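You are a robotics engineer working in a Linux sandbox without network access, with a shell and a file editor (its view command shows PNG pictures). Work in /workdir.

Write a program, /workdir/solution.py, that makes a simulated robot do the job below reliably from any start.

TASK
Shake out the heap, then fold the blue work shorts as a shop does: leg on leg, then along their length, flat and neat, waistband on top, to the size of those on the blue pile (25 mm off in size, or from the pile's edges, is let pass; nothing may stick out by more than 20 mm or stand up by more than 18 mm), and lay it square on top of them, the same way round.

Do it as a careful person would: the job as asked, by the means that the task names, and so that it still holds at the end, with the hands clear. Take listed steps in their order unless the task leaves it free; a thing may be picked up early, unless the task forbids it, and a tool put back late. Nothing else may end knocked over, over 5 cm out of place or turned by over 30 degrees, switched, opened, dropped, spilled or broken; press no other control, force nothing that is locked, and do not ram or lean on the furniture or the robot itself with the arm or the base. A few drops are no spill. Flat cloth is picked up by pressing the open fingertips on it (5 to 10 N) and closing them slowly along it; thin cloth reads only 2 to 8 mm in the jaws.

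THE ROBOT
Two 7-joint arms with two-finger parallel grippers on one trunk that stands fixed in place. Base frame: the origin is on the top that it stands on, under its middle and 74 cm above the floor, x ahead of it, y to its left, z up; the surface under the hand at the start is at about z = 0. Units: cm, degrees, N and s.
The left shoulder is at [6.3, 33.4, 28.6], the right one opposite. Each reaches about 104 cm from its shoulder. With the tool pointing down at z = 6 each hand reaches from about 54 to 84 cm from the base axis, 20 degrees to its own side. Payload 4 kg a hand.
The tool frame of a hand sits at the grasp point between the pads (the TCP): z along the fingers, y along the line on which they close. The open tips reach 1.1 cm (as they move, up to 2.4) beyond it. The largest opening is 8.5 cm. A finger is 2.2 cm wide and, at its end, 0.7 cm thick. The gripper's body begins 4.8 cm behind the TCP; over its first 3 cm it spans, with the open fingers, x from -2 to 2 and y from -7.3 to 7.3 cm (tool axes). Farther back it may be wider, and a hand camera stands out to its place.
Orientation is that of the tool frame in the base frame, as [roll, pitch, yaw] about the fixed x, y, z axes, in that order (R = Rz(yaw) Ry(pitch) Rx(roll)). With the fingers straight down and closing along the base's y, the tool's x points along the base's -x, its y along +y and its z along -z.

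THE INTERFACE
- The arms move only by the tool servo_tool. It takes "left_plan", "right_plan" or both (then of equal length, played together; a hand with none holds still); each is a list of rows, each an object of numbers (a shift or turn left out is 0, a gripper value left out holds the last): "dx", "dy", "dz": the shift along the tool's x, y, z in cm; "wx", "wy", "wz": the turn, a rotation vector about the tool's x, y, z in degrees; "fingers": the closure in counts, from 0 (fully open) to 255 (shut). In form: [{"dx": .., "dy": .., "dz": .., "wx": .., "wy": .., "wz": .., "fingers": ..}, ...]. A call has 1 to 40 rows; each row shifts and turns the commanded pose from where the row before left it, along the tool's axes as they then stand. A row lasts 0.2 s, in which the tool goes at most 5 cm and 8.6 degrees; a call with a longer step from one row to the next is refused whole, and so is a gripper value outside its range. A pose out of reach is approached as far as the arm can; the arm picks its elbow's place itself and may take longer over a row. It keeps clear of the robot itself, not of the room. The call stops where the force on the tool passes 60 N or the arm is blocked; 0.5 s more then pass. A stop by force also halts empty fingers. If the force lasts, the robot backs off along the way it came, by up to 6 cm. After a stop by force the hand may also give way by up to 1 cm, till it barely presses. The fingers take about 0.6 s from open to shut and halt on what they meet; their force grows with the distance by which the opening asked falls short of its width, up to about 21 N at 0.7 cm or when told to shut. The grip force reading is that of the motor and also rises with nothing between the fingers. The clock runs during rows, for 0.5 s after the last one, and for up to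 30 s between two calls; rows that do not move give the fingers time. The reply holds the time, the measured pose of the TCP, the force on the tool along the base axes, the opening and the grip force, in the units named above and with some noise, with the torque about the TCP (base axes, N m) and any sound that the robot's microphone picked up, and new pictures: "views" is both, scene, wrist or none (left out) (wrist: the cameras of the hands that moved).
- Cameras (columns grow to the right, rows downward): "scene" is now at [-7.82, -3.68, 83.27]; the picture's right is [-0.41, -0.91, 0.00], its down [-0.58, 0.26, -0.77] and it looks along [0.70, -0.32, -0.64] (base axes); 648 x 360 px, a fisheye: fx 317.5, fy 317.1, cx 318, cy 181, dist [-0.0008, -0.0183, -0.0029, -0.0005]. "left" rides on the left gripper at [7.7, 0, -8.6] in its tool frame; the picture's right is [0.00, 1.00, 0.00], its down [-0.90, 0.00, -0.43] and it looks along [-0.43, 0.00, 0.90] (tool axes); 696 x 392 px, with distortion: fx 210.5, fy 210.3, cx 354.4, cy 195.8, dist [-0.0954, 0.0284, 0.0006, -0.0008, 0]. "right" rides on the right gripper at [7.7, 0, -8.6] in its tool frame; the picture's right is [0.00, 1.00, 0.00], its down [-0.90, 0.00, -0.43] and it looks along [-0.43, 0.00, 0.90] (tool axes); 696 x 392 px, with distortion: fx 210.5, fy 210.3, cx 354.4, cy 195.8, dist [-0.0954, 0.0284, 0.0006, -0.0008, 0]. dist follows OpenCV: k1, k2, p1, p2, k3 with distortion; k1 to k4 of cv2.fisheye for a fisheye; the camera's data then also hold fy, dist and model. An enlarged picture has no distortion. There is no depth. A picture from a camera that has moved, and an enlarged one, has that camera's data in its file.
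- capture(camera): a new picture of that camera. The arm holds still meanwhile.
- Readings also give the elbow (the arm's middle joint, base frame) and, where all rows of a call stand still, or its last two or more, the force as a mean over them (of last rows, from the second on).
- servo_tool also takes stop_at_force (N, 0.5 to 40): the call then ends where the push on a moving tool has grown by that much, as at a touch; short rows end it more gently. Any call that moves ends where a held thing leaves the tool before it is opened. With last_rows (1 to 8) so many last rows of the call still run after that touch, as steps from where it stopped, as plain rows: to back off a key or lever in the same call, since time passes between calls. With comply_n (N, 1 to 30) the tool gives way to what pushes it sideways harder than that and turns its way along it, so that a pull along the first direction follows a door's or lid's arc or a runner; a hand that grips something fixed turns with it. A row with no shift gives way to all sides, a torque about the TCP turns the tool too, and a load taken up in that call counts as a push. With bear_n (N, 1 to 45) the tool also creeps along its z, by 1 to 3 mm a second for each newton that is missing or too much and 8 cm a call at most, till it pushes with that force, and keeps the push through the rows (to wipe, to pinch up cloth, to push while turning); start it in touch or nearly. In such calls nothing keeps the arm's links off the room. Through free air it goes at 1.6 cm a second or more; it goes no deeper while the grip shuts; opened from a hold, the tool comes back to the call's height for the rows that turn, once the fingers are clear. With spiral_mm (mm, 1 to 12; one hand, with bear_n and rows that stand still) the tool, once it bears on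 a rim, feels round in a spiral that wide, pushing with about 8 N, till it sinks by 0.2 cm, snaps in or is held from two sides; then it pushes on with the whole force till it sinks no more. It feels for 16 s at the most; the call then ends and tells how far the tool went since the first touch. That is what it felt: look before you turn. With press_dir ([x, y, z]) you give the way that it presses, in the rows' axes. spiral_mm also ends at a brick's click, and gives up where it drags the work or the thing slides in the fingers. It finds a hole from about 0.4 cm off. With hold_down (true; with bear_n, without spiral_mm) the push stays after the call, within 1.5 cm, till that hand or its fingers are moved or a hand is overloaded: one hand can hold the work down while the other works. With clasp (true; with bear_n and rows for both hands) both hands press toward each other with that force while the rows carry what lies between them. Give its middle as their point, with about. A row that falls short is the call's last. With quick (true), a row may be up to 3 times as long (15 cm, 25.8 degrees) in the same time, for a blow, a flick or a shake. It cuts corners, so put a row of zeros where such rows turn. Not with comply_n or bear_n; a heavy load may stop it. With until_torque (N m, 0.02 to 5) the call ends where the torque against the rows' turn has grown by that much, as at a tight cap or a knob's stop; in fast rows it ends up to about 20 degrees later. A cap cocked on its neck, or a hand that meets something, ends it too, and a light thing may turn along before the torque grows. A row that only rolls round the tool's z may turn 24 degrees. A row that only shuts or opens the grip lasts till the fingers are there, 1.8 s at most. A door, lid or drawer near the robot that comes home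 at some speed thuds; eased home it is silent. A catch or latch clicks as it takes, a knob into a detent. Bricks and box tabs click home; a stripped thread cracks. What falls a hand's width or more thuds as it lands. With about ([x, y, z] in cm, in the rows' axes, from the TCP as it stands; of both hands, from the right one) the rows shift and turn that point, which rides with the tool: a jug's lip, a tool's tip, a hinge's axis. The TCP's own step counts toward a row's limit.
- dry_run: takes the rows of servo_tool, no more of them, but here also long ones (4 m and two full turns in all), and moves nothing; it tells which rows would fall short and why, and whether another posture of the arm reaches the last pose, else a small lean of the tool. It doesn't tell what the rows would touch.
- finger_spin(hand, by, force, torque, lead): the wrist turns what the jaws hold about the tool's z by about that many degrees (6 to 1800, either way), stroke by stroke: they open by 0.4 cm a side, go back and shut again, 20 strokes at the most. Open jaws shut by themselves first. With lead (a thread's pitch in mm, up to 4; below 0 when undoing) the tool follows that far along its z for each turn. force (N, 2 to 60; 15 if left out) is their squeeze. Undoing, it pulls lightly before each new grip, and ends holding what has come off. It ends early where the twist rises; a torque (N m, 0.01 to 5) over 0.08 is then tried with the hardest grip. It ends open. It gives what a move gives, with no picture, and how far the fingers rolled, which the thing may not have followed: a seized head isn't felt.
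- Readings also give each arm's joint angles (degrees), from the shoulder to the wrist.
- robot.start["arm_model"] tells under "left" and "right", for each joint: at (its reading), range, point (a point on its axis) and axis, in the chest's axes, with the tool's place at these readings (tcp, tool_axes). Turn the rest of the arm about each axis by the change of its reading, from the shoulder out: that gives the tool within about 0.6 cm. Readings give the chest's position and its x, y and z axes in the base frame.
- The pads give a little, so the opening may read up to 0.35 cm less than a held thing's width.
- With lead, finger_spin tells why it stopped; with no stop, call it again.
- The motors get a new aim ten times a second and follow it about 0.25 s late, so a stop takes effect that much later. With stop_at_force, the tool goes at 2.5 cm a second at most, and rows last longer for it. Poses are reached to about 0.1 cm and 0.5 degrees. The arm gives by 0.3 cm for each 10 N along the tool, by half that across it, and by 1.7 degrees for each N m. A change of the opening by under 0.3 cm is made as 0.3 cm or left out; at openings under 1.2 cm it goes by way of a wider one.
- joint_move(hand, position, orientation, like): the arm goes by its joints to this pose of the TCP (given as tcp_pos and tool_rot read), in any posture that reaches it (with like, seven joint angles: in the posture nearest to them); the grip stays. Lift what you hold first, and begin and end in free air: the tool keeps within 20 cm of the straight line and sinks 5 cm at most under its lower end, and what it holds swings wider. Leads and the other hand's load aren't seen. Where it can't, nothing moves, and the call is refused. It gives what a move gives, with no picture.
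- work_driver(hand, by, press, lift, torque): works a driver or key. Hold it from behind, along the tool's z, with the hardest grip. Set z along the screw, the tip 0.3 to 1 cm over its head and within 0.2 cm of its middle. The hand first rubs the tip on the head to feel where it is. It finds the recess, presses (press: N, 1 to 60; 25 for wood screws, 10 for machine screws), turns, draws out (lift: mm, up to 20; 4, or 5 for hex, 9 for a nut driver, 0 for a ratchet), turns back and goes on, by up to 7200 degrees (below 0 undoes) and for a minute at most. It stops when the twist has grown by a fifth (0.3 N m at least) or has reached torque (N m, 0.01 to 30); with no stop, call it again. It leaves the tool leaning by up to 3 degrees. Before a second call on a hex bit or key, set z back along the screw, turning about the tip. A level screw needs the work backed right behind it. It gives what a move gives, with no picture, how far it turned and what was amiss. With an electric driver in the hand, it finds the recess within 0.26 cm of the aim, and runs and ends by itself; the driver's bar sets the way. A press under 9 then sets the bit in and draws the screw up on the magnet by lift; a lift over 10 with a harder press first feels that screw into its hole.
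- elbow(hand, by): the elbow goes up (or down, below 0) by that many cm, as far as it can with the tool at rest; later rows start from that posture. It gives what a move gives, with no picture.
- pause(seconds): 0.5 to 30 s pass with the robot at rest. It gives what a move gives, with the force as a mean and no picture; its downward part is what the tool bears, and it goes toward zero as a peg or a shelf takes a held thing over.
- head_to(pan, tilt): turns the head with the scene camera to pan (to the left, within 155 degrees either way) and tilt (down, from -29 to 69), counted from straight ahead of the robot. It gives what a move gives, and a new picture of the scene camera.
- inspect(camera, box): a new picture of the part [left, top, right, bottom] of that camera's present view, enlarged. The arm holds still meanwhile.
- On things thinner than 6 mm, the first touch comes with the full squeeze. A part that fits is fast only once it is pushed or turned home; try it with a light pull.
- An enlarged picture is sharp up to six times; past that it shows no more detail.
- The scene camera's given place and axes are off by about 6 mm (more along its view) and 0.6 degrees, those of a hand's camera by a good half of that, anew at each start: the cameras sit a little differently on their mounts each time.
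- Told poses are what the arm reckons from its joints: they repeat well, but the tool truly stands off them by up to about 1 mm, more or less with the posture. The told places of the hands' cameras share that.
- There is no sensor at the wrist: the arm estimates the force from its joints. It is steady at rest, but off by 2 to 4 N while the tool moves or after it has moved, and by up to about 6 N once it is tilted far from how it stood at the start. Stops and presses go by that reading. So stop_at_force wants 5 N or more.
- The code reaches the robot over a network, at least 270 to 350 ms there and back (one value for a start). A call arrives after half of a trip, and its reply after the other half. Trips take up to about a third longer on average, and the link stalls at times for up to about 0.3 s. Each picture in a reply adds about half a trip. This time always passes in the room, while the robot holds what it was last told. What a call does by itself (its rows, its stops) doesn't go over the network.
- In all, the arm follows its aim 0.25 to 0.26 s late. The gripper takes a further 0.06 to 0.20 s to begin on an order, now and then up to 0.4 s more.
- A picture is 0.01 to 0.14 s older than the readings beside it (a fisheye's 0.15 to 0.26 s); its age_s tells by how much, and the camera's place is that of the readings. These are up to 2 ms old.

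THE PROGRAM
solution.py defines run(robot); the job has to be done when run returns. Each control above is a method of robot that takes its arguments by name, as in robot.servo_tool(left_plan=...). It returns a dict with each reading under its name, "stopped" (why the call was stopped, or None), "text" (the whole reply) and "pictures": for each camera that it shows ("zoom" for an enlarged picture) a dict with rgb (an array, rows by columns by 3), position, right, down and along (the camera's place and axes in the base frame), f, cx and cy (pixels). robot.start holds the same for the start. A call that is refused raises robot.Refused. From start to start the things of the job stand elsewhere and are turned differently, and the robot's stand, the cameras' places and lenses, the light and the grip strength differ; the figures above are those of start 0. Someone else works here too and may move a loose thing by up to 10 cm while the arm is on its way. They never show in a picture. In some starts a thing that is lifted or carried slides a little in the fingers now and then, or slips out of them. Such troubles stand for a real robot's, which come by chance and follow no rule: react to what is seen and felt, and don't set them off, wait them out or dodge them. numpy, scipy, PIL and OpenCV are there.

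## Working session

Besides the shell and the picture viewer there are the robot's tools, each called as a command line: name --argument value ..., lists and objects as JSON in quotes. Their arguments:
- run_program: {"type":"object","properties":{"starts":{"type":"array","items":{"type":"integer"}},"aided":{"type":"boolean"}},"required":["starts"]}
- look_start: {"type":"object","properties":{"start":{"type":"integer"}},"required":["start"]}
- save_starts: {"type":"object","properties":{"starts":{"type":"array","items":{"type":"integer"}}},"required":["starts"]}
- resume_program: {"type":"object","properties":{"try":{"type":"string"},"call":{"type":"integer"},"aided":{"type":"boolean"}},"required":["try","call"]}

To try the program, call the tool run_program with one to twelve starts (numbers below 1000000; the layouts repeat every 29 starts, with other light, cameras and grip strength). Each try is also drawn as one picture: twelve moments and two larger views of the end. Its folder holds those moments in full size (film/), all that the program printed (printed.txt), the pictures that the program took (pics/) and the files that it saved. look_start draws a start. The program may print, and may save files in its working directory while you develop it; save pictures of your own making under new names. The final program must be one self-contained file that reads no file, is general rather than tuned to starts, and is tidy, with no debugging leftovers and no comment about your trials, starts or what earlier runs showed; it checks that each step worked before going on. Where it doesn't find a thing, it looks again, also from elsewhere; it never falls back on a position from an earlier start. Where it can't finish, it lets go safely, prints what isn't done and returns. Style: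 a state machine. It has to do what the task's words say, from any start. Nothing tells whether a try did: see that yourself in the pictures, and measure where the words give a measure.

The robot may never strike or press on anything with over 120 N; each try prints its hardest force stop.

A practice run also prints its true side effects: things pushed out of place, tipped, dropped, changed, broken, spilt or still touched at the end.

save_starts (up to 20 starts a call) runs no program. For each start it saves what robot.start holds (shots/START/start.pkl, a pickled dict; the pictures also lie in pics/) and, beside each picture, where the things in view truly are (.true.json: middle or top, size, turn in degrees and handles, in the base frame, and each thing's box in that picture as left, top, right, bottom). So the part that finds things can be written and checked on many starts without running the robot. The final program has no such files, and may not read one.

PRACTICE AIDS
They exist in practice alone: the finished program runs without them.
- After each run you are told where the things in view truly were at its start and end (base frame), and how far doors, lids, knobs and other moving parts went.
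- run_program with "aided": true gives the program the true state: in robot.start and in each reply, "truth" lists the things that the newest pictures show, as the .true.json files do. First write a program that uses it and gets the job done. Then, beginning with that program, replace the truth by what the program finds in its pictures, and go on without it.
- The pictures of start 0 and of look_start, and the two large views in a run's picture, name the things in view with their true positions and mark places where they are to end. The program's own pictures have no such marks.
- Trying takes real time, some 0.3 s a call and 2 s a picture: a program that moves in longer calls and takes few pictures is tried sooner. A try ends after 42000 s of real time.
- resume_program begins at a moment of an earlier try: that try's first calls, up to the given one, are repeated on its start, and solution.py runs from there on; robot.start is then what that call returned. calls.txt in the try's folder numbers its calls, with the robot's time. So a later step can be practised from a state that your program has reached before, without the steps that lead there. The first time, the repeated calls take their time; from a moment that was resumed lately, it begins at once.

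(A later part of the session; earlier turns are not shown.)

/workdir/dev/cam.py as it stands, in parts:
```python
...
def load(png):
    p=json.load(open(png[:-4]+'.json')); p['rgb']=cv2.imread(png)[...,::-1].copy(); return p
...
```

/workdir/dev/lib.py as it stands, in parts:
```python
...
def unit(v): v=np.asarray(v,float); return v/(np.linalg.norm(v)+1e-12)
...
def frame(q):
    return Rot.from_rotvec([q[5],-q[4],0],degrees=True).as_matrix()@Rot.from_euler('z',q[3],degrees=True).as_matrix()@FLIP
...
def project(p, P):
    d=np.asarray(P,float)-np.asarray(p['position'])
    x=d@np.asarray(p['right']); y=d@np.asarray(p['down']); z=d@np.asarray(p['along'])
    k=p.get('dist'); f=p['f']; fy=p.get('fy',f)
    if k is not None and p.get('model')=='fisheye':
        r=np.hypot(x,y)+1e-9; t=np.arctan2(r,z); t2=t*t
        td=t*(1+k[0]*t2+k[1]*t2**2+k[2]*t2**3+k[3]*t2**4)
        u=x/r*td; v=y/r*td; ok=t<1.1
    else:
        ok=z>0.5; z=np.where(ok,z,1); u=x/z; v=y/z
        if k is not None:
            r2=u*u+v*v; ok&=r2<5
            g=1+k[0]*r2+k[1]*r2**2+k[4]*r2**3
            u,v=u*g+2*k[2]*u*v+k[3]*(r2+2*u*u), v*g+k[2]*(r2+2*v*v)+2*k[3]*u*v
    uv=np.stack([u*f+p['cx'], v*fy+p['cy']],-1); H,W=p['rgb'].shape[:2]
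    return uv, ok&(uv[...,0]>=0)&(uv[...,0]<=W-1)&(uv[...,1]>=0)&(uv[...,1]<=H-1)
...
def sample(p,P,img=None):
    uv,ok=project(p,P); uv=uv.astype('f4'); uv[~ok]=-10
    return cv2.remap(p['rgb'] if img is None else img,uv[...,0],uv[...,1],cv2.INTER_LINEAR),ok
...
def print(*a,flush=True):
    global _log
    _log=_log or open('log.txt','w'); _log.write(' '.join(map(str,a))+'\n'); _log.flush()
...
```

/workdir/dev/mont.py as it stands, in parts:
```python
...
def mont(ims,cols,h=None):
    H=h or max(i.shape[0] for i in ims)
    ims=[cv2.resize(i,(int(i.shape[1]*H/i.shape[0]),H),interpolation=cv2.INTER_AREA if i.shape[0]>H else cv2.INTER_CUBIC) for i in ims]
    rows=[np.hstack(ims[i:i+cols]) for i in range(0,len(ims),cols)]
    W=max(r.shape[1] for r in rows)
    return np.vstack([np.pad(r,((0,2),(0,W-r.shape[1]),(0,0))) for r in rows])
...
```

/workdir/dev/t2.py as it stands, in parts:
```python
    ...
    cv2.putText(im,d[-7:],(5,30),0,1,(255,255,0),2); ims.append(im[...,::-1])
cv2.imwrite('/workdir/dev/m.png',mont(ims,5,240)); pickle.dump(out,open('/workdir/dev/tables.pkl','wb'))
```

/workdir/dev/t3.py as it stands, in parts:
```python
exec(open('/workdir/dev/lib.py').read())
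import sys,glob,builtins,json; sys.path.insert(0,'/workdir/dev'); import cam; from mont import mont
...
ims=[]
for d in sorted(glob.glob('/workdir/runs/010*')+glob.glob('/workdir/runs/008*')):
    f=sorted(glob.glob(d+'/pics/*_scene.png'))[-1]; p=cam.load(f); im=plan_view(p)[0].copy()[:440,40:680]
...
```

View /workdir/dev/m.png

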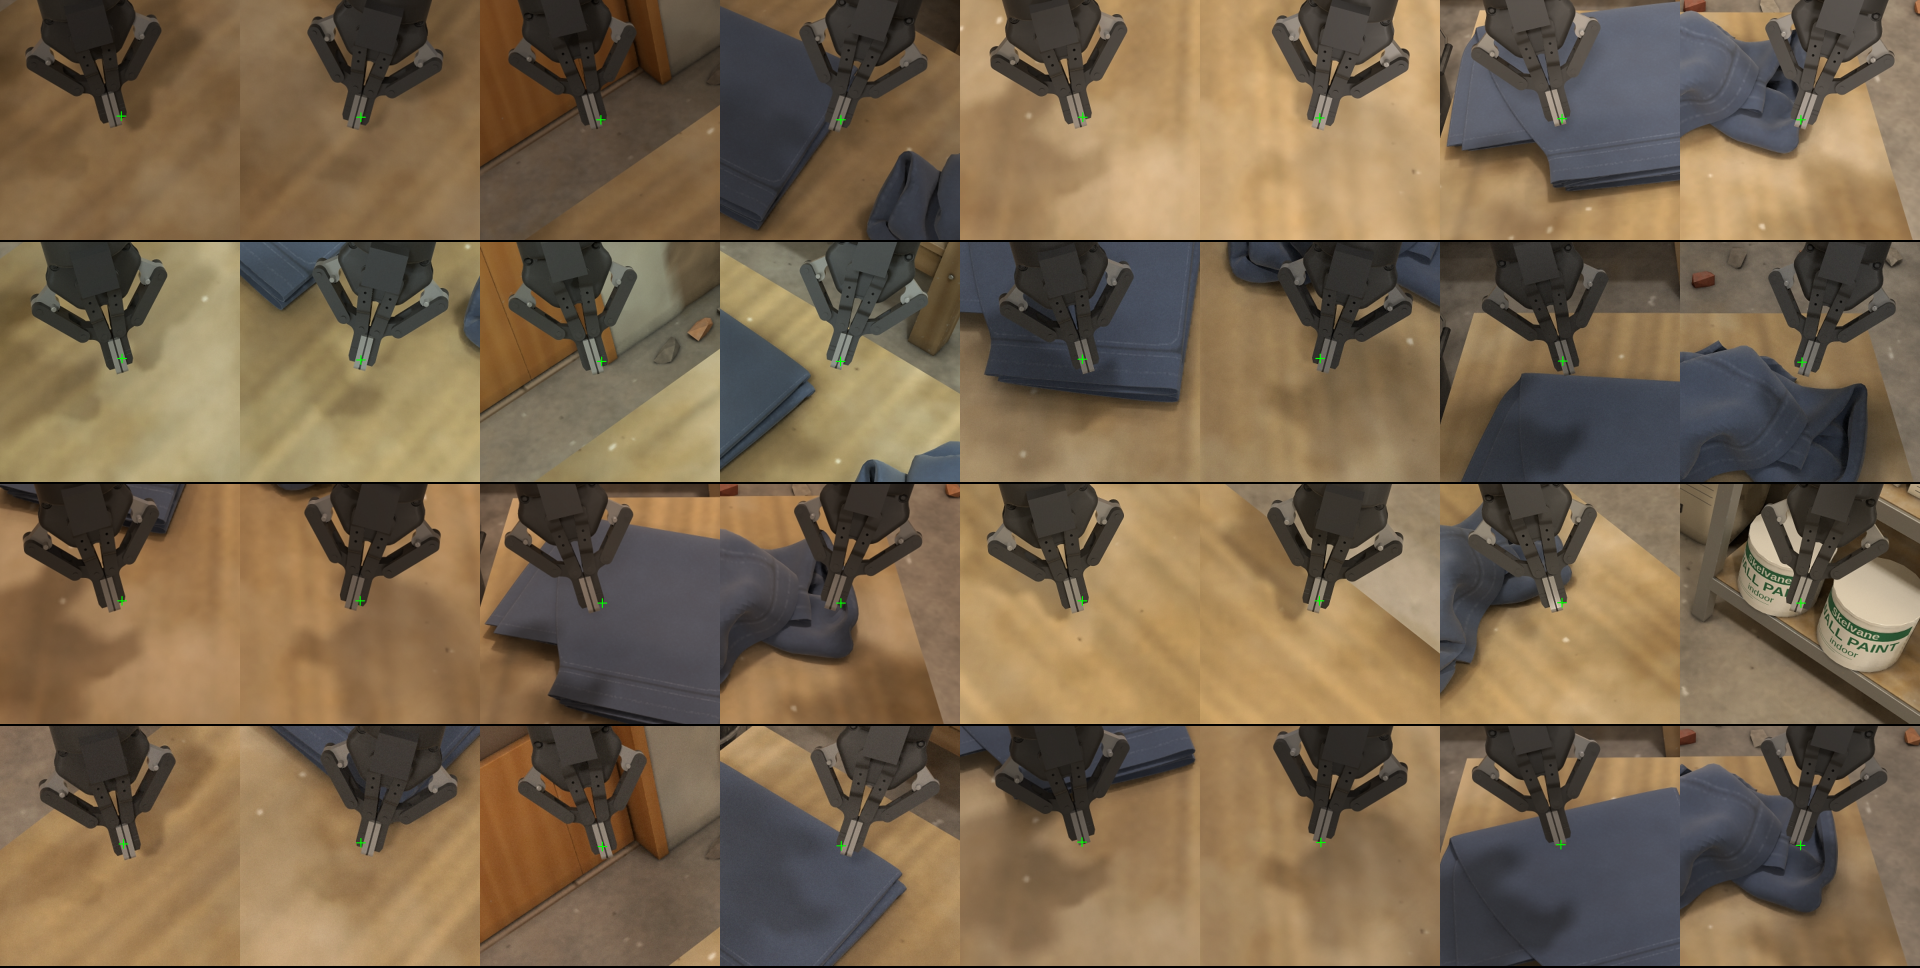

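View /workdir/dev/td.png

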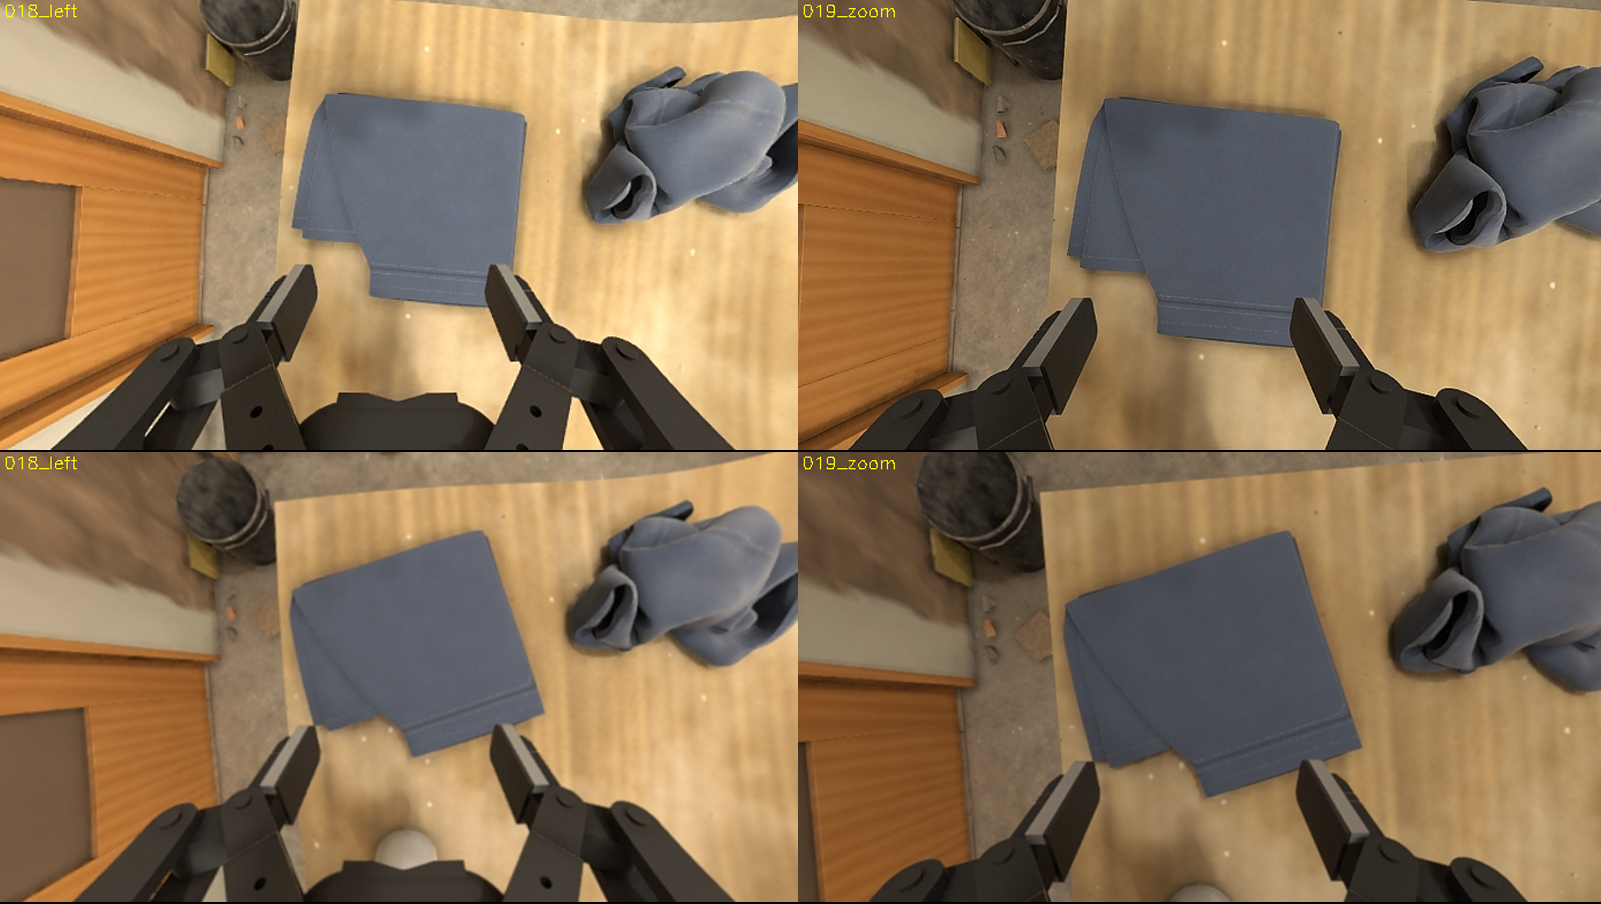

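```bash
cd /workdir; cat > dev/t4.py <<'E'
exec(open('/workdir/dev/lib.py').read())
import sys,glob,builtins,json,re; sys.path.insert(0,'/workdir/dev'); import cam; from mont import mont
ims=[]
for d in sorted(glob.glob('/workdir/runs/012*'))[1:3]:
    T=[eval('('+l.split(None,2)[2].replace('] [','],[')+')') for l in open(d+'/log.txt') if l.startswith('TIP')]
    for (t,a),n in zip(T,(10,11,14,15)):
        p=cam.load(f'{d}/pics/{n:03d}_zoom.png'); t=np.array(t); a=np.array(a); y=unit(np.cross([0,0,1],a)); x=np.cross(y,a); x*=np.sign(x@(np.array(p['position'])-t))
        Z,Y=np.meshgrid(np.arange(-8,3,0.025),np.arange(-5,5,0.025),indexing='ij')
        im=sample(p,t+1.1*x+Z[...,None]*a+Y[...,None]*y)[0][...,::-1].copy()
        for z in range(-7,3):
            for yy in range(-4,5): cv2.drawMarker(im,((yy+5)*40,(z+8)*40),(0,255,0) if (z or yy) else (0,0,255),0,5)
        ims.append(im)
cv2.imwrite('dev/m.png',mont(ims,4,440))
E
python3 dev/t4.py
```

```text
(no output)
```

View /workdir/dev/m.png

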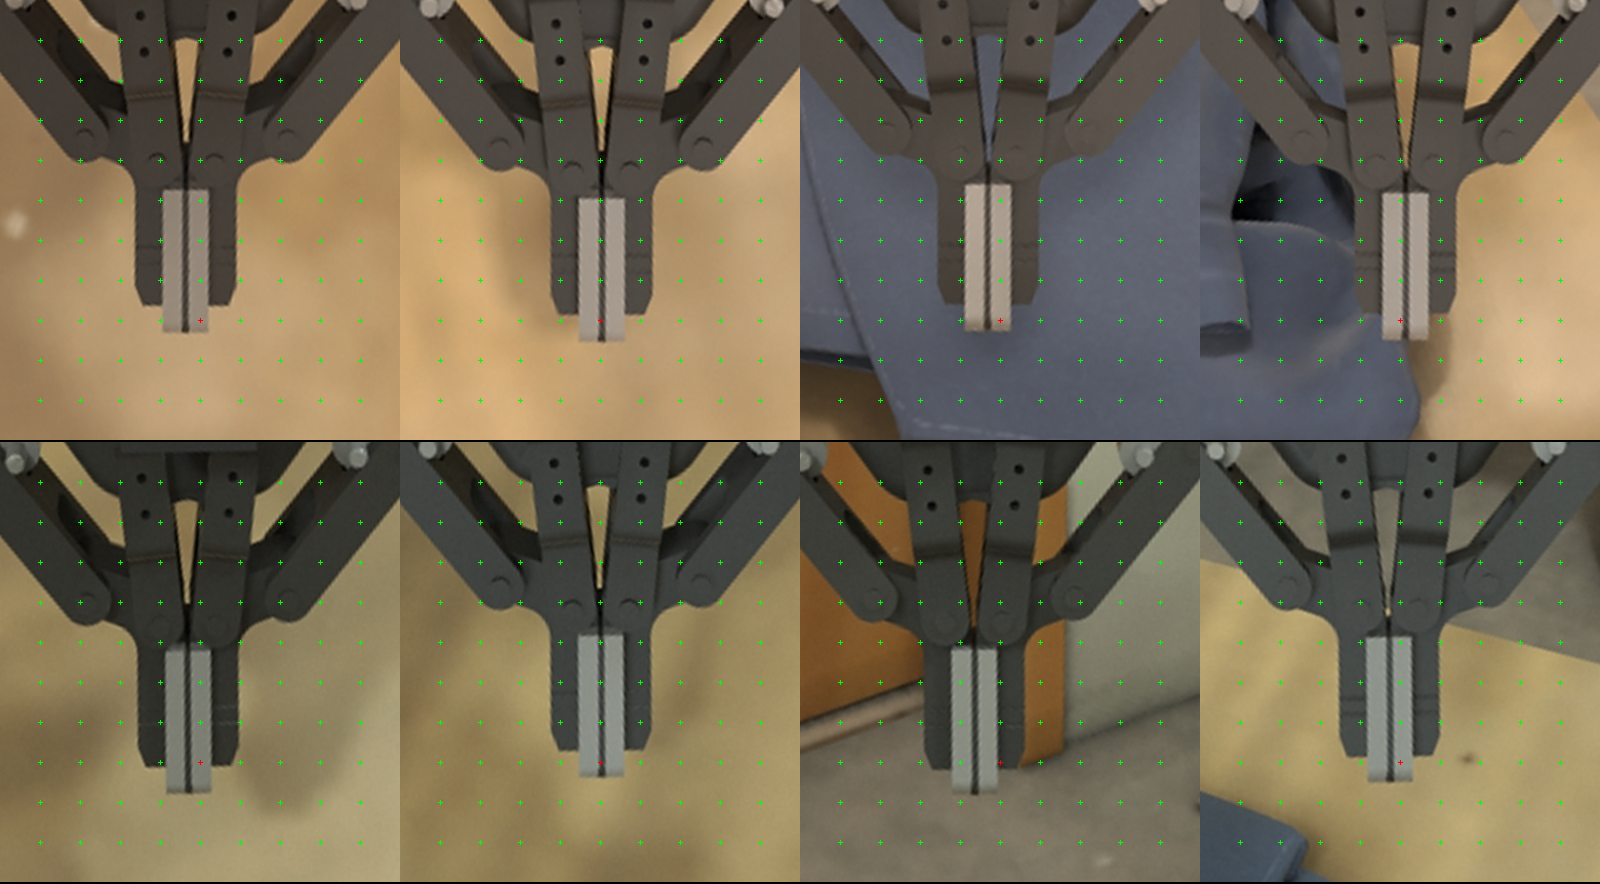

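```bash
mkdir -p /workdir/src; cd /workdir; cat > src/a_geo.py <<'E'
"""Shake out a pair of shorts, fold them twice and lay them on the pile.

Units are cm and degrees, in the robot's base frame.
"""
import cv2
import numpy as np
from scipy.ndimage import binary_fill_holes, map_coordinates
from scipy.optimize import least_squares
from scipy.spatial.transform import Rotation

HANDS = ("left", "right")
SIDE = {"left": 1, "right": -1}
OTHER = {"left": "right", "right": "left"}

# Outline of a folded pair: first axis from the middle fold to the side seam,
# second axis from the cross fold to the waistband.
FOLDED = np.array([(-15.1, -13.2), (11.7, -13.3), (13.5, 6.1), (5.7, 6.1),
                   (3.7, 9.1), (3.7, 13.1), (-15.1, 13.1)])
PILE_TOP = 3.2
TIP = 2.4           # the shut fingertips reach this far beyond the tool point


# ---------------------------------------------------------------- geometry

def unit(v):
    v = np.asarray(v, float)
    return v / (np.linalg.norm(v) + 1e-12)


def dist(a, b):
    return np.linalg.norm(np.asarray(a, float) - b, axis=-1)


def heading(angle):
    return np.array([np.cos(np.radians(angle)), np.sin(np.radians(angle))])


def bearing(v):
    return float(np.degrees(np.arctan2(v[1], v[0])))


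def wrap(angle, period=360):
    return (angle + period / 2) % period - period / 2


def left_of(v):
    return np.array([-v[1], v[0]])


def placed(shape, origin, angle):
    """Points of a shape whose first axis is laid along the given angle."""
    shape = np.asarray(shape, float)
    return (np.asarray(origin) + shape[..., :1] * heading(angle)
            + shape[..., 1:] * heading(angle + 90))


def local(points, origin, angle):
    """The inverse of placed()."""
    d = np.asarray(points, float) - origin
    return np.stack([d @ heading(angle), d @ heading(angle + 90)], -1)


def lifted(points, z):
    points = np.asarray(points, float)
    return np.concatenate([points, np.full(points.shape[:-1] + (1,), float(z))], -1)


def outline(polygon, spacing=0.5):
    """Evenly spaced points round a polygon."""
    ends = zip(polygon, np.roll(polygon, -1, 0))
    return np.vstack([np.linspace(a, b, max(1, int(dist(a, b) / spacing)), endpoint=False)
                      for a, b in ends])


# ---------------------------------------------------------------- plan grid

RES = 0.25
CORNER = np.array([105.0, 95.0])
GRID = np.stack(np.meshgrid(CORNER[0] - RES * np.arange(440),
                            CORNER[1] - RES * np.arange(760), indexing="ij"), -1)


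def cell(points):
    """Column and row of points in the plan grid."""
    return ((CORNER - np.asarray(points, float)) / RES)[..., ::-1]


def value_at(field, points):
    c = cell(points).reshape(-1, 2)
    values = map_coordinates(field, [c[:, 1], c[:, 0]], order=1, mode="nearest")
    return values.reshape(np.shape(points)[:-1])


def disc(radius):
    size = 2 * int(round(radius / RES)) + 1
    return cv2.getStructuringElement(cv2.MORPH_ELLIPSE, (size, size))


def depth(mask):
    """Signed distance to a mask's border, positive inside."""
    inside = cv2.distanceTransform(mask.astype("u1"), cv2.DIST_L2, 5)
    outside = cv2.distanceTransform((~mask).astype("u1"), cv2.DIST_L2, 5)
    return RES * np.clip(np.where(mask, inside - 0.5, 0.5 - outside), -999, 999)


def grown(mask, by):
    return depth(mask) > -by


def opened(mask, radius):
    return cv2.morphologyEx(mask.astype("u1"), cv2.MORPH_OPEN, disc(radius)) > 0


def filled(polygon):
    mask = np.zeros(GRID.shape[:2], "u1")
    cv2.fillPoly(mask, [np.round(cell(polygon) * 8).astype("i4")], 1, shift=3)
    return mask > 0


def area(mask):
    return mask.sum() * RES ** 2


def blobs(mask, least):
    """The connected parts of a mask with at least that area, largest first."""
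    _, labels, stats, _ = cv2.connectedComponentsWithStats(mask.astype("u1"))
    order = 1 + np.argsort(-stats[1:, 4])
    return [labels == i for i in order if stats[i, 4] * RES ** 2 >= least]


# ---------------------------------------------------------------- pictures

def project(picture, points):
    """Pixels of points in a picture, and which of them lie inside it."""
    d = np.asarray(points, float) - picture["position"]
    x, y, z = (d @ np.asarray(picture[axis]) for axis in ("right", "down", "along"))
    k = picture.get("dist")
    if k is not None and picture.get("model") == "fisheye":
        r = np.hypot(x, y) + 1e-9
        t = np.arctan2(r, z)
        gain = t * np.polyval([k[3], k[2], k[1], k[0], 1], t * t) / r
        u, v, seen = x * gain, y * gain, t < 1.1
    else:
        seen = z > 0.5
        u, v = x / np.maximum(z, 0.5), y / np.maximum(z, 0.5)
        if k is not None:
            r2 = u * u + v * v
            seen = seen & (r2 < 5)
            gain = np.polyval([k[4], k[1], k[0], 1], r2)
            u, v = (u * gain + 2 * k[2] * u * v + k[3] * (r2 + 2 * u * u),
                    v * gain + 2 * k[3] * u * v + k[2] * (r2 + 2 * v * v))
    u = u * picture["f"] + picture["cx"]
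    v = v * picture.get("fy", picture["f"]) + picture["cy"]
    rows, columns = picture["rgb"].shape[:2]
    seen = seen & (u >= 0) & (u <= columns - 1) & (v >= 0) & (v <= rows - 1)
    return np.stack([u, v], -1), seen


def sample(picture, image, points):
    """An image's values where its picture shows a 2-d array of points."""
    pixels, seen = project(picture, points)
    pixels = np.where(seen[..., None], pixels, -9).astype("f4")
    return cv2.remap(image, pixels[..., 0], pixels[..., 1], cv2.INTER_LINEAR), seen


def blueness(picture, blur=1.0):
    rgb = cv2.GaussianBlur(picture["rgb"].astype("f4"), (0, 0), blur)
    return (rgb[..., 2] - rgb[..., 0]) / (rgb.sum(-1) + 15)


def plan_blueness(picture, z):
    return sample(picture, blueness(picture), lifted(GRID, z))


def cast(picture, points, z):
    """Where the camera's rays through points meet the level z."""
    eye = np.asarray(picture["position"], float)
    d = np.asarray(points, float) - eye
    return eye[:2] + d[..., :2] * ((z - eye[2]) / np.minimum(d[..., 2:], -1.0))


def corrected(picture, error):
    """A picture with its camera moved by a shift and a turn in its own axes."""
    axes = np.array([picture[axis] for axis in ("right", "down", "along")], float).T
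    right, down, along = (axes @ Rotation.from_rotvec(error[3:], degrees=True).as_matrix()).T
    return dict(picture, position=picture["position"] + axes @ error[:3],
                right=right, down=down, along=along)


def find_pads(picture, tcp, axes):
    """A point on the shut jaws and the point where the picture seems to show it.

    The mark is the pair of light pads between the dark fingers.
    """
    step = 0.05
    face = np.sign(axes[:, 0] @ (picture["position"] - tcp))
    origin = tcp + TIP * axes[:, 2] + 1.1 * face * axes[:, 0]
    z, y = np.meshgrid(np.arange(-4.2, -0.9, step), np.arange(-1.15, 1.16, step), indexing="ij")
    mark = ((z > -3.6) & (abs(y) > 0.07) & (abs(y) < 0.58)).astype("f4")
    z, y = np.meshgrid(np.arange(-7.2, 2.1, step), np.arange(-4.15, 4.16, step), indexing="ij")
    points = origin + z[..., None] * axes[:, 2] + y[..., None] * axes[:, 1]
    grey, _ = sample(picture, picture["rgb"].astype("f4").mean(-1), points)
    match = cv2.matchTemplate(grey, cv2.GaussianBlur(mark, (0, 0), 1.2), cv2.TM_CCOEFF_NORMED)
    _, best, _, (column, row) = cv2.minMaxLoc(match)
    if best < 0.8:
        return None
    return origin, origin + (row * step - 3) * axes[:, 2] + (column * step - 3) * axes[:, 1]


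def camera_error(view, sightings):
    """The mounting error that explains where the pads were seen."""
    def misfit(error):
        moved = corrected(view, error)
        off = [project(moved, true)[0] - project(view, seen)[0] for true, seen in sightings]
        return np.r_[np.ravel(off) / 0.3, error / [0.6, 0.6, 1.2, 0.6, 0.6, 0.6]]
    return least_squares(misfit, np.zeros(6), loss="soft_l1", f_scale=3, diff_step=None).x


def tones(picture):
    """The blueness of the table's wood and of the cloth."""
    blue, seen = plan_blueness(picture, 0)
    wood = float(np.percentile(blue[seen & (dist(GRID, (26, 0)) < 12)], 40))
    near = seen & (GRID[..., 0] > 18) & (dist(GRID, (0, 0)) < 90)
    cloth = opened(near & (blue > wood + 0.17) & (blue < wood + 0.33), 5)
    return wood, float(np.percentile(blue[cloth], 60)) if cloth.any() else wood + 0.23


def find_table(picture, wood, cloth, hidden):
    """The corners of the table top: the rectangle that best fits the wood before the robot."""
    blue, seen = plan_blueness(picture, 0)
    top = opened(seen & ((blue < wood + 0.06) | (abs(blue - cloth - 0.02) < 0.06)), 0.5)
    top = opened(binary_fill_holes(grown(top, 0.8)), 6)
    front = dist(GRID, (26, 0)) < 12
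    top = depth(max(blobs(top, 100), key=lambda part: (part & front).sum())) > 0.8
    weight = (np.where(top, 1.0, -1.0) * (seen & ~hidden & (GRID[..., 0] > 8)))[::3, ::3].ravel()
    points = GRID[::3, ::3].reshape(-1, 2)
    fits = []
    for angle in np.arange(-70, 70.1, 1):
        along, across = local(points, (0, 0), angle).T
        total = np.histogram2d(along, across, [np.arange(-40, 141), np.arange(-100, 101)],
                               weights=weight)[0].cumsum(0).cumsum(1)[80:]
        left, right = total[:, 110:].argmax(1) + 110, total[:, :90].argmin(1)
        rows = np.arange(len(total))
        score = total[rows, left] - total[rows, right]
        far = score.argmax()
        fits.append((score[far], angle, far + 41, left[far] - 99, right[far] - 99))
    _, angle, far, left, right = max(fits)
    return placed([(-30, right), (far, right), (far, left), (-30, left)], (0, 0), angle)


def fit_outline(shape, mask, hidden, guesses, shade=None):
    """The (misfit, origin, angle) of a shape whose border best follows a mask's."""
    field, blind = depth(mask), depth(hidden)
    rim = outline(shape)

    def misfit(x):
        points = placed(rim, x[:2], x[2])
        off = value_at(field, points)
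        if shade is not None:
            off = np.minimum(off, value_at(field, shade(points)))
        return np.where(value_at(blind, points) > -1, 0.3, off)

    def cost(x):
        return float(np.minimum(abs(misfit(x)), 4).mean())

    fits = [least_squares(misfit, guess, loss="cauchy", f_scale=0.5, max_nfev=25).x
            for guess in sorted(guesses, key=cost)[:3]]
    best = min(fits, key=cost)
    return cost(best), best[:2], wrap(best[2])


def find_pile(picture, cloth, hidden, near=None):
    """The (misfit, centre, angle) of the pile, from the cloth seen at its top's level."""
    fits = []
    for part in blobs(cloth, 250):
        part = binary_fill_holes(part)
        if near is None:
            middle = GRID[part].mean(0)
            guesses = [np.r_[middle - placed((-2, -1.5), (0, 0), a), a] for a in range(0, 360, 10)]
        else:
            guesses = [np.r_[near[0], near[1]]]
        fits.append(fit_outline(FOLDED, part, hidden, guesses,
                                lambda points: cast(picture, lifted(points, PILE_TOP / 2), PILE_TOP)))
    return min(fits, key=lambda fit: fit[0], default=None)
E
cat > dev/t5.py <<'E'
exec(open('/workdir/src/a_geo.py').read())
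import sys,glob,json,pickle,time; sys.path.insert(0,'/workdir/dev'); import cam; from mont import mont
TR={9:(72.6,-23.1,44),11:(65.7,24.1,102)}
for s in range(29):
    t=json.load(open(glob.glob(f'/workdir/shots/{s}/pics/*scene.true.json')[0]))['things']
    P=[x for x in t if x['name'].startswith('folded') and x['centre'][2]>2]
    if P: TR[s]=(*P[0]['centre'][:2],P[0]['yaw'])
pickle.dump(TR,open('/workdir/dev/piles.pkl','wb'))
ims=[]; TB={}
for d in sorted(glob.glob('/workdir/runs/012*')+glob.glob('/workdir/runs/008*')+glob.glob('/workdir/runs/010*22')):
    st=int(d.split('start')[-1]); view=cam.load(d+'/pics/005_scene.png'); S=[]; t0=time.time()
    if '012_' in d:
        T=[eval('('+l.split(None,2)[2].replace('] [','],[')+')') for l in open(d+'/log.txt') if l.startswith('TIP')]
        for (t,a),n in zip(T,(10,11,14,15)):
            p=cam.load(f'{d}/pics/{n:03d}_zoom.png'); t=np.array(t); a=np.array(a); y=unit(np.cross([0,0,1],a)); x=np.cross(y,a)
            r=find_pads(p,t-2.4*a,np.c_[x,y,a])
            if r is not None: S.append(r)
    err=camera_error(view,S) if S else np.zeros(6); v=corrected(view,err)
    res=[project(v,a)[0]-project(view,b)[0] for a,b in S]
    wood,cl=tones(v); hid=(GRID[...,0]<14)|((GRID[...,0]<42)&(abs(GRID[...,1])>44)&(abs(GRID[...,1])>30+1.4*GRID[...,0]-20))
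    tb=find_table(v,wood,cl,hid); TB[st]=tb
    z=v
    blue,seen=plan_blueness(z,PILE_TOP); m=opened(seen&(blue>cl-0.07)&(blue<cl+0.1)&grown(filled(tb),2)&~hid,0.7)
    f=find_pile(z,m,hid); tr=TR[st]
    print(st,len(S),err.round(2),'res',np.abs(res).max().round(2) if S else 0,round(wood,2),round(cl,2),'fit',round(f[0],2),local(f[1],tr[:2],tr[2]).round(2),round(f[2]-tr[2],1),round(time.time()-t0,1))
    im=sample(v,v['rgb'],lifted(GRID,0))[0].copy(); cv2.polylines(im,[cell(tb).astype('i4')],True,(0,255,0),1); cv2.polylines(im,[cell(cast(v,lifted(placed(FOLDED,f[1],f[2]),3.2),0)).astype('i4')],True,(255,0,0),1)
    cv2.putText(im,d[-7:],(5,30),0,1,(255,255,0),2); ims.append(im[:,60:700,::-1])
cv2.imwrite('/workdir/dev/m.png',mont(ims,5,270)); pickle.dump(TB,open('/workdir/dev/tables.pkl','wb'))
E
python3 dev/t5.py
```

```text
1 0 [0. 0. 0. 0. 0. 0.] res 0 -0.19 0.06 fit 0.37 [0.38 0.55] -1.6 0.7
13 0 [0. 0. 0. 0. 0. 0.] res 0 -0.17 0.07 fit 0.39 [-0.98  1.88] -0.8 0.7
14 0 [0. 0. 0. 0. 0. 0.] res 0 -0.2 0.02 fit 0.37 [-0.31  1.49] -0.1 0.7
17 0 [0. 0. 0. 0. 0. 0.] res 0 -0.24 -0.02 fit 0.37 [-0.44  0.  ] -1.7 0.7
2 0 [0. 0. 0. 0. 0. 0.] res 0 -0.2 0.02 fit 0.38 [ 0.03 -0.05] -0.6 0.7
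3 0 [0. 0. 0. 0. 0. 0.] res 0 -0.19 0.04 fit 0.46 [-0.31  0.87] -0.9 0.7
4 0 [0. 0. 0. 0. 0. 0.] res 0 -0.17 0.06 fit 0.35 [-0.61  0.28] -1.4 0.7
6 0 [0. 0. 0. 0. 0. 0.] res 0 -0.19 0.04 fit 0.38 [-0.08  0.16] -2.3 0.7
22 0 [0. 0. 0. 0. 0. 0.] res 0 -0.16 0.07 fit 0.3 [-118.7    27.78] -20.6 0.7
0 4 [ 0.29 -0.04 -0.3   0.33  0.18 -0.24] res 0.18 -0.19 0.05 fit 0.38 [-0.11  0.81] -1.8 0.9
11 4 [ 0.06 -0.05  0.49  0.19  0.04 -0.19] res 0.11 -0.18 0.05 fit 0.46 [0.03 0.58] -1.1 0.8
12 4 [-0.08 -0.09 -0.03  0.31  0.27  0.7 ] res 0.17 -0.13 0.09 fit 0.36 [-0.52  0.8 ] -1.1 0.9
13 4 [-0.1  -0.07 -0.77  0.54 -0.18  0.05] res 0.27 -0.17 0.07 fit 0.33 [-0.39  0.68] -1.3 0.9
15 4 [ 0.26 -0.06 -0.14  0.19  0.41  0.31] res 0.08 -0.22 0.01 fit 0.3 [-0.54  0.82] -1.4 0.8
19 4 [ 0.22 -0.07  0.08  0.26  0.19 -0.01] res 0.12 -0.2 0.04 fit 0.3 [15.52 -5.59] -19.0 0.8
20 4 [-0.3  -0.06  0.26  0.38 -0.1   0.25] res 0.18 -0.17 0.05 fit 0.3 [-71.52 -14.38] 9.1 0.8
24 4 [-0.27  0.17 -0.77 -0.1   0.26  0.34] res 0.2 -0.18 0.05 fit 0.38 [0.32 0.44] -1.1 0.8
25 4 [ 0.14 -0.14  1.11  0.43  0.31  0.31] res 0.17 -0.23 0.01 fit 0.31 [-2.02 -1.05] -91.8 0.9
28 4 [-0.06 -0.16 -0.75  0.5   0.22 -0.16] res 0.16 -0.18 0.05 fit 0.38 [0.2  0.75] -0.8 0.9
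4 4 [-0.03  0.09 -0.15 -0.12 -0.17  0.25] res 0.17 -0.17 0.06 fit 0.37 [-0.23  0.6 ] -1.6 0.9
9 4 [-0.25  0.32 -1.59 -0.32 -0.18  0.47] res 0.23 -0.2 0.04 fit 0.32 [-0.19  0.8 ] -0.9 0.8
```

View /workdir/dev/m.png

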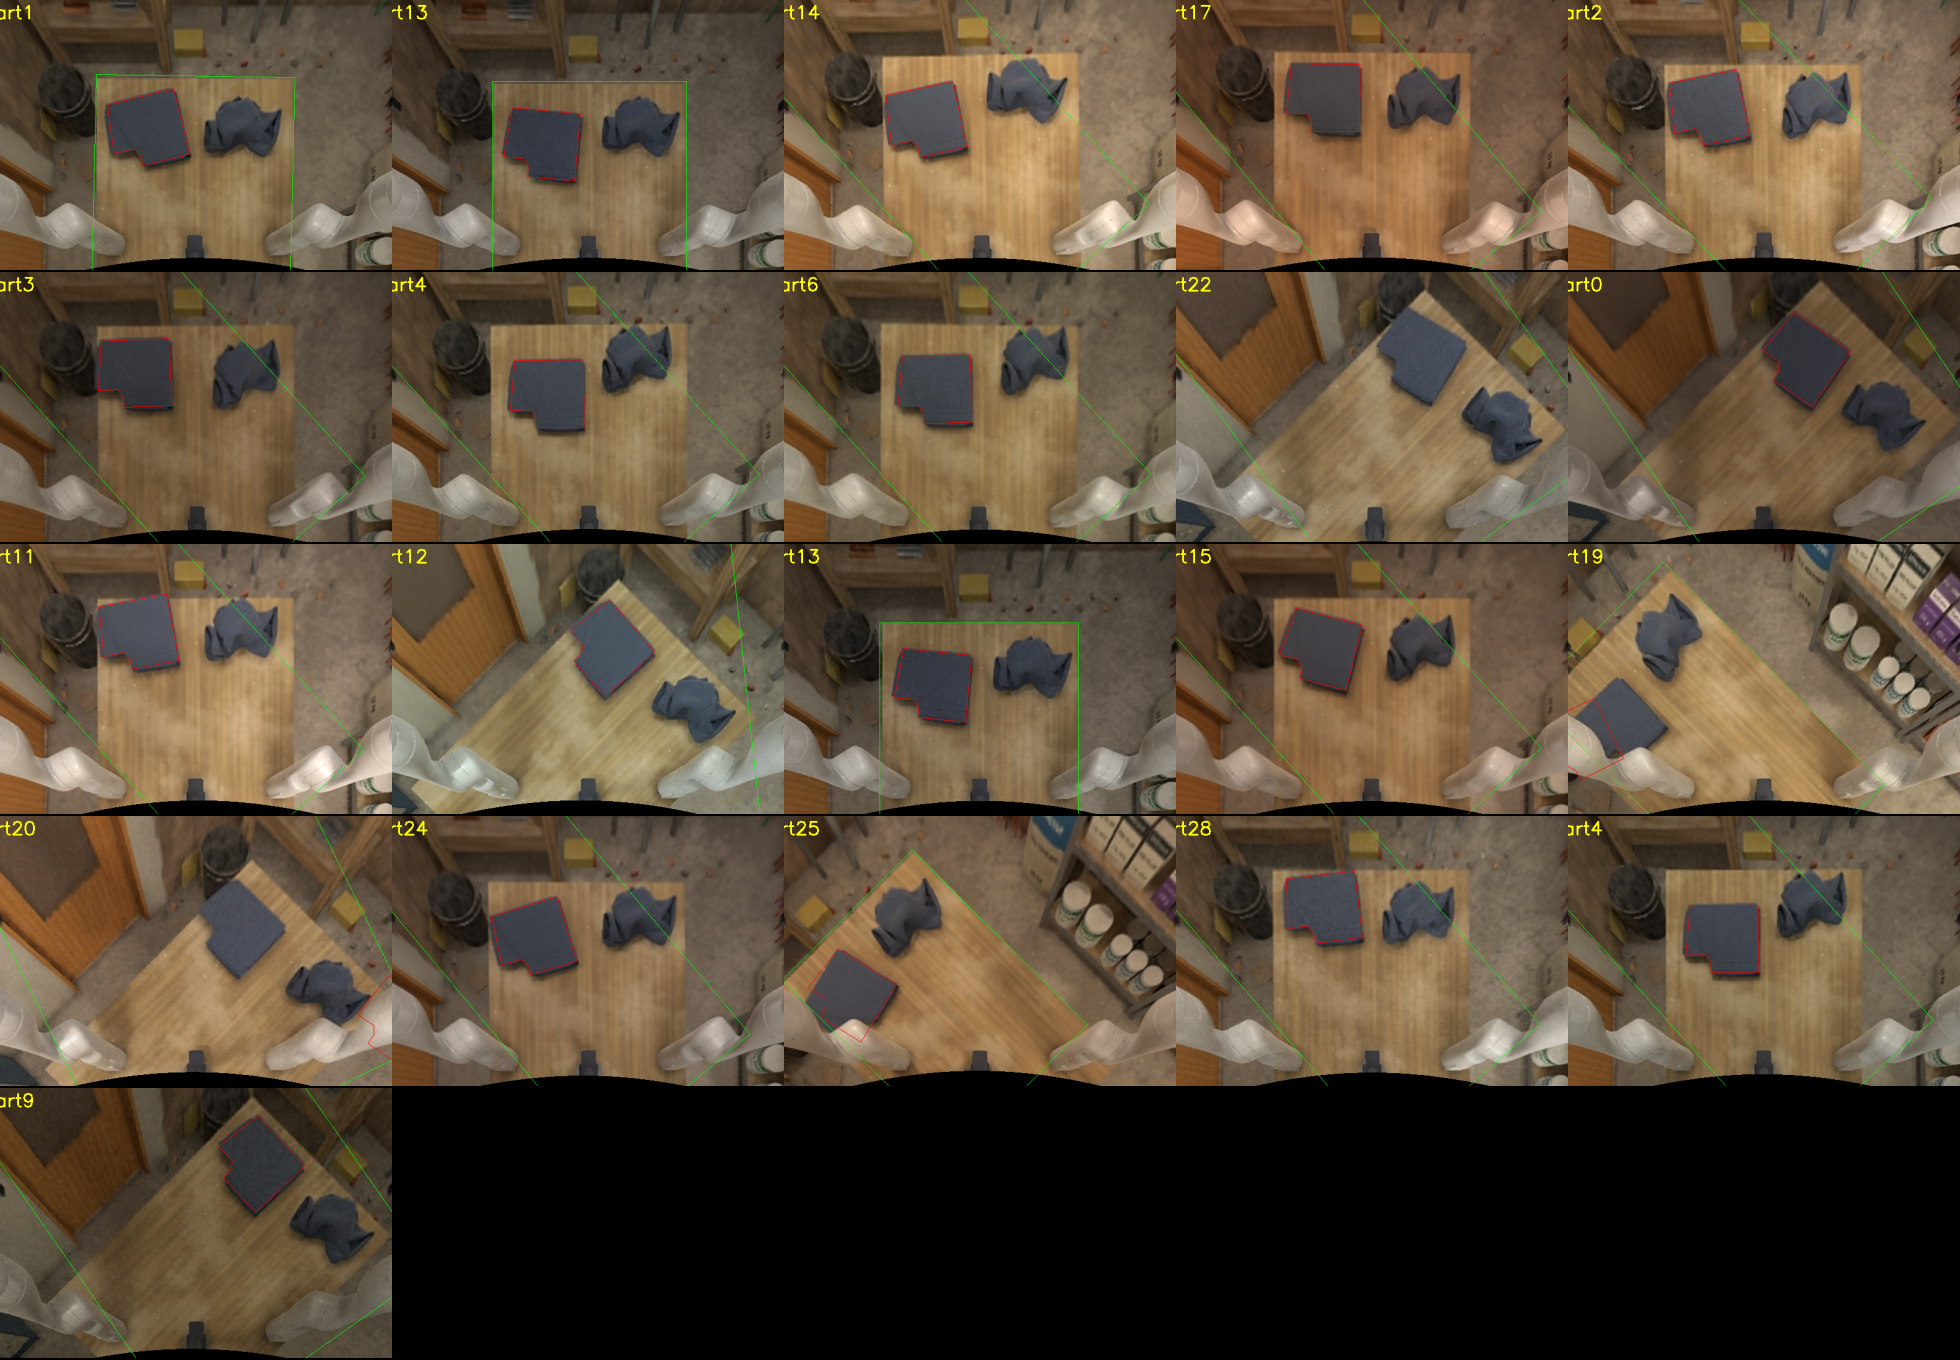

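```bash
cd /workdir; python3 - <<'E'
s=open('src/a_geo.py').read()
s=s.replace("top = opened(binary_fill_holes(grown(top, 0.8)), 6)","top = opened(grown(top, 0.8), 6)")
s=s.replace('''FOLDED = np.array([(-15.1, -13.2), (11.7, -13.3), (13.5, 6.1), (5.7, 6.1),
                   (3.7, 9.1), (3.7, 13.1), (-15.1, 13.1)])''','''FOLDED = np.array([(-15.5, -12.4), (11.2, -12.7), (13.4, 6.5), (5.7, 6.7),
                   (3.7, 9.7), (3.7, 13.8), (-15.1, 14.0)])''')
a=s.index('def fit_outline'); 
s=s[:a]+'''def fit_outline(shape, mask, hidden, guesses, foot=None):
    """The (misfit, origin, angle) of a shape whose border best follows a mask's.

    The misfit is the share of the area in which the two differ. For a thick
    thing, foot tells where the picture shows the lower end of its sides.
    """
    field, blind = depth(mask), depth(hidden)
    rim = outline(shape)

    def offsets(x):
        points = placed(rim, x[:2], x[2])
        off = value_at(field, points)
        if foot is not None:
            off = np.minimum(off, value_at(field, foot(points)))
        return np.where(value_at(blind, points) > -1, 0.3, off)

    def misfit(x):
        return area((filled(placed(shape, x[:2], x[2])) ^ mask) & ~hidden) / max(area(mask), 1)

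    fits = [least_squares(offsets, guess, loss="cauchy", f_scale=0.5, max_nfev=25).x
            for guess in sorted(guesses, key=misfit)[:5]]
    best = min(fits, key=misfit)
    return misfit(best), best[:2], wrap(best[2])


def find_pile(picture, cloth, hidden):
    """The (misfit, centre, angle) of the pile, from the cloth seen at its top's level."""
    def foot(points):
        return cast(picture, lifted(points, PILE_TOP / 2), PILE_TOP)

    fits = []
    for part in blobs(cloth, 250):
        part = binary_fill_holes(part)
        middle = GRID[part].mean(0)
        guesses = [np.r_[middle - placed((-2.5, -1), (0, 0), a), a] for a in range(0, 360, 10)]
        fits.append(fit_outline(FOLDED, part, hidden, guesses, foot))
    return min(fits, key=lambda fit: fit[0], default=None)


def shadow(picture, limbs, z):
    """What limbs (end, end, radius) hide of the level z in a picture."""
    eye = np.asarray(picture["position"], float)
    rays = lifted(GRID[::2, ::2], z) - eye
    rays /= np.linalg.norm(rays, axis=-1, keepdims=True)
    hidden = np.zeros(rays.shape[:2], bool)
    for a, b, radius in limbs:
        for point in np.linspace(a, b, 2 + int(dist(a, b) / 4)) - eye:
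            hidden |= rays @ point > np.sqrt(max(point @ point - radius ** 2, 0))
    return hidden.repeat(2, 0).repeat(2, 1)
'''
open('src/a_geo.py','w').write(s)
s=open('dev/t5.py').read()
s=s.replace("hid=(GRID[...,0]<14)|((GRID[...,0]<42)&(abs(GRID[...,1])>44)&(abs(GRID[...,1])>30+1.4*GRID[...,0]-20))","hid=(GRID[...,0]<13)|shadow(v,[l for s in (1,-1) for l in ((np.array([6,33*s,0]),np.array([6,33*s,28]),6),(np.array([6,33*s,28]),np.array([10,36*s,70]),7))],0)")
s=s.replace("cv2.putText","cv2.drawContours(im,cv2.findContours(hid.astype('u1'),1,1)[0],-1,(0,255,255),1); cv2.putText")
open('dev/t5.py','w').write(s)
E
python3 dev/t5.py
```

```text
1 0 [0. 0. 0. 0. 0. 0.] res 0 -0.19 0.06 fit 0.08 [ 0.56 -0.15] -0.9 0.8
13 0 [0. 0. 0. 0. 0. 0.] res 0 -0.17 0.07 fit 0.06 [-0.77  1.19] -0.1 0.7
14 0 [0. 0. 0. 0. 0. 0.] res 0 -0.2 0.02 fit 0.07 [-0.11  0.78] 0.6 0.8
17 0 [0. 0. 0. 0. 0. 0.] res 0 -0.24 -0.02 fit 0.07 [-0.26 -0.7 ] -1.0 0.8
2 0 [0. 0. 0. 0. 0. 0.] res 0 -0.2 0.02 fit 0.07 [ 0.23 -0.76] 0.1 0.7
3 0 [0. 0. 0. 0. 0. 0.] res 0 -0.19 0.04 fit 0.08 [-0.12  0.16] -0.3 0.8
4 0 [0. 0. 0. 0. 0. 0.] res 0 -0.17 0.06 fit 0.07 [-0.44 -0.42] -0.8 0.7
6 0 [0. 0. 0. 0. 0. 0.] res 0 -0.19 0.04 fit 0.07 [ 0.09 -0.56] -1.7 0.7
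22 0 [0. 0. 0. 0. 0. 0.] res 0 -0.16 0.07 fit 0.09 [-1.59 -0.76] -1.1 0.8
0 4 [ 0.29 -0.04 -0.3   0.33  0.18 -0.24] res 0.18 -0.19 0.05 fit 0.08 [0.06 0.11] -1.0 0.9
11 4 [ 0.06 -0.05  0.49  0.19  0.04 -0.19] res 0.11 -0.18 0.05 fit 0.09 [ 0.2  -0.14] -0.5 0.9
12 4 [-0.08 -0.09 -0.03  0.31  0.27  0.7 ] res 0.17 -0.13 0.09 fit 0.08 [-0.33  0.1 ] -0.4 0.9
13 4 [-0.1  -0.07 -0.77  0.54 -0.18  0.05] res 0.27 -0.17 0.07 fit 0.06 [-0.2  -0.04] -0.7 0.9
15 4 [ 0.26 -0.06 -0.14  0.19  0.41  0.31] res 0.08 -0.22 0.01 fit 0.07 [-0.34  0.13] -0.6 0.9
19 4 [ 0.22 -0.07  0.08  0.26  0.19 -0.01] res 0.12 -0.2 0.04 fit 0.06 [-0.23 -0.12] -1.2 0.9
20 4 [-0.3  -0.06  0.26  0.38 -0.1   0.25] res 0.18 -0.17 0.05 fit 0.08 [-0.09  0.13] -0.6 0.9
24 4 [-0.27  0.17 -0.77 -0.1   0.26  0.34] res 0.2 -0.18 0.05 fit 0.07 [ 0.52 -0.26] -0.4 0.9
25 4 [ 0.14 -0.14  1.11  0.43  0.31  0.31] res 0.17 -0.23 0.01 fit 0.07 [-2.68 -1.14] -90.9 0.9
28 4 [-0.06 -0.16 -0.75  0.5   0.22 -0.16] res 0.16 -0.18 0.05 fit 0.07 [0.4  0.05] -0.1 0.9
4 4 [-0.03  0.09 -0.15 -0.12 -0.17  0.25] res 0.17 -0.17 0.06 fit 0.07 [-0.04 -0.11] -1.0 0.8
9 4 [-0.25  0.32 -1.59 -0.32 -0.18  0.47] res 0.23 -0.2 0.04 fit 0.09 [0.01 0.11] -0.2 0.7
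```

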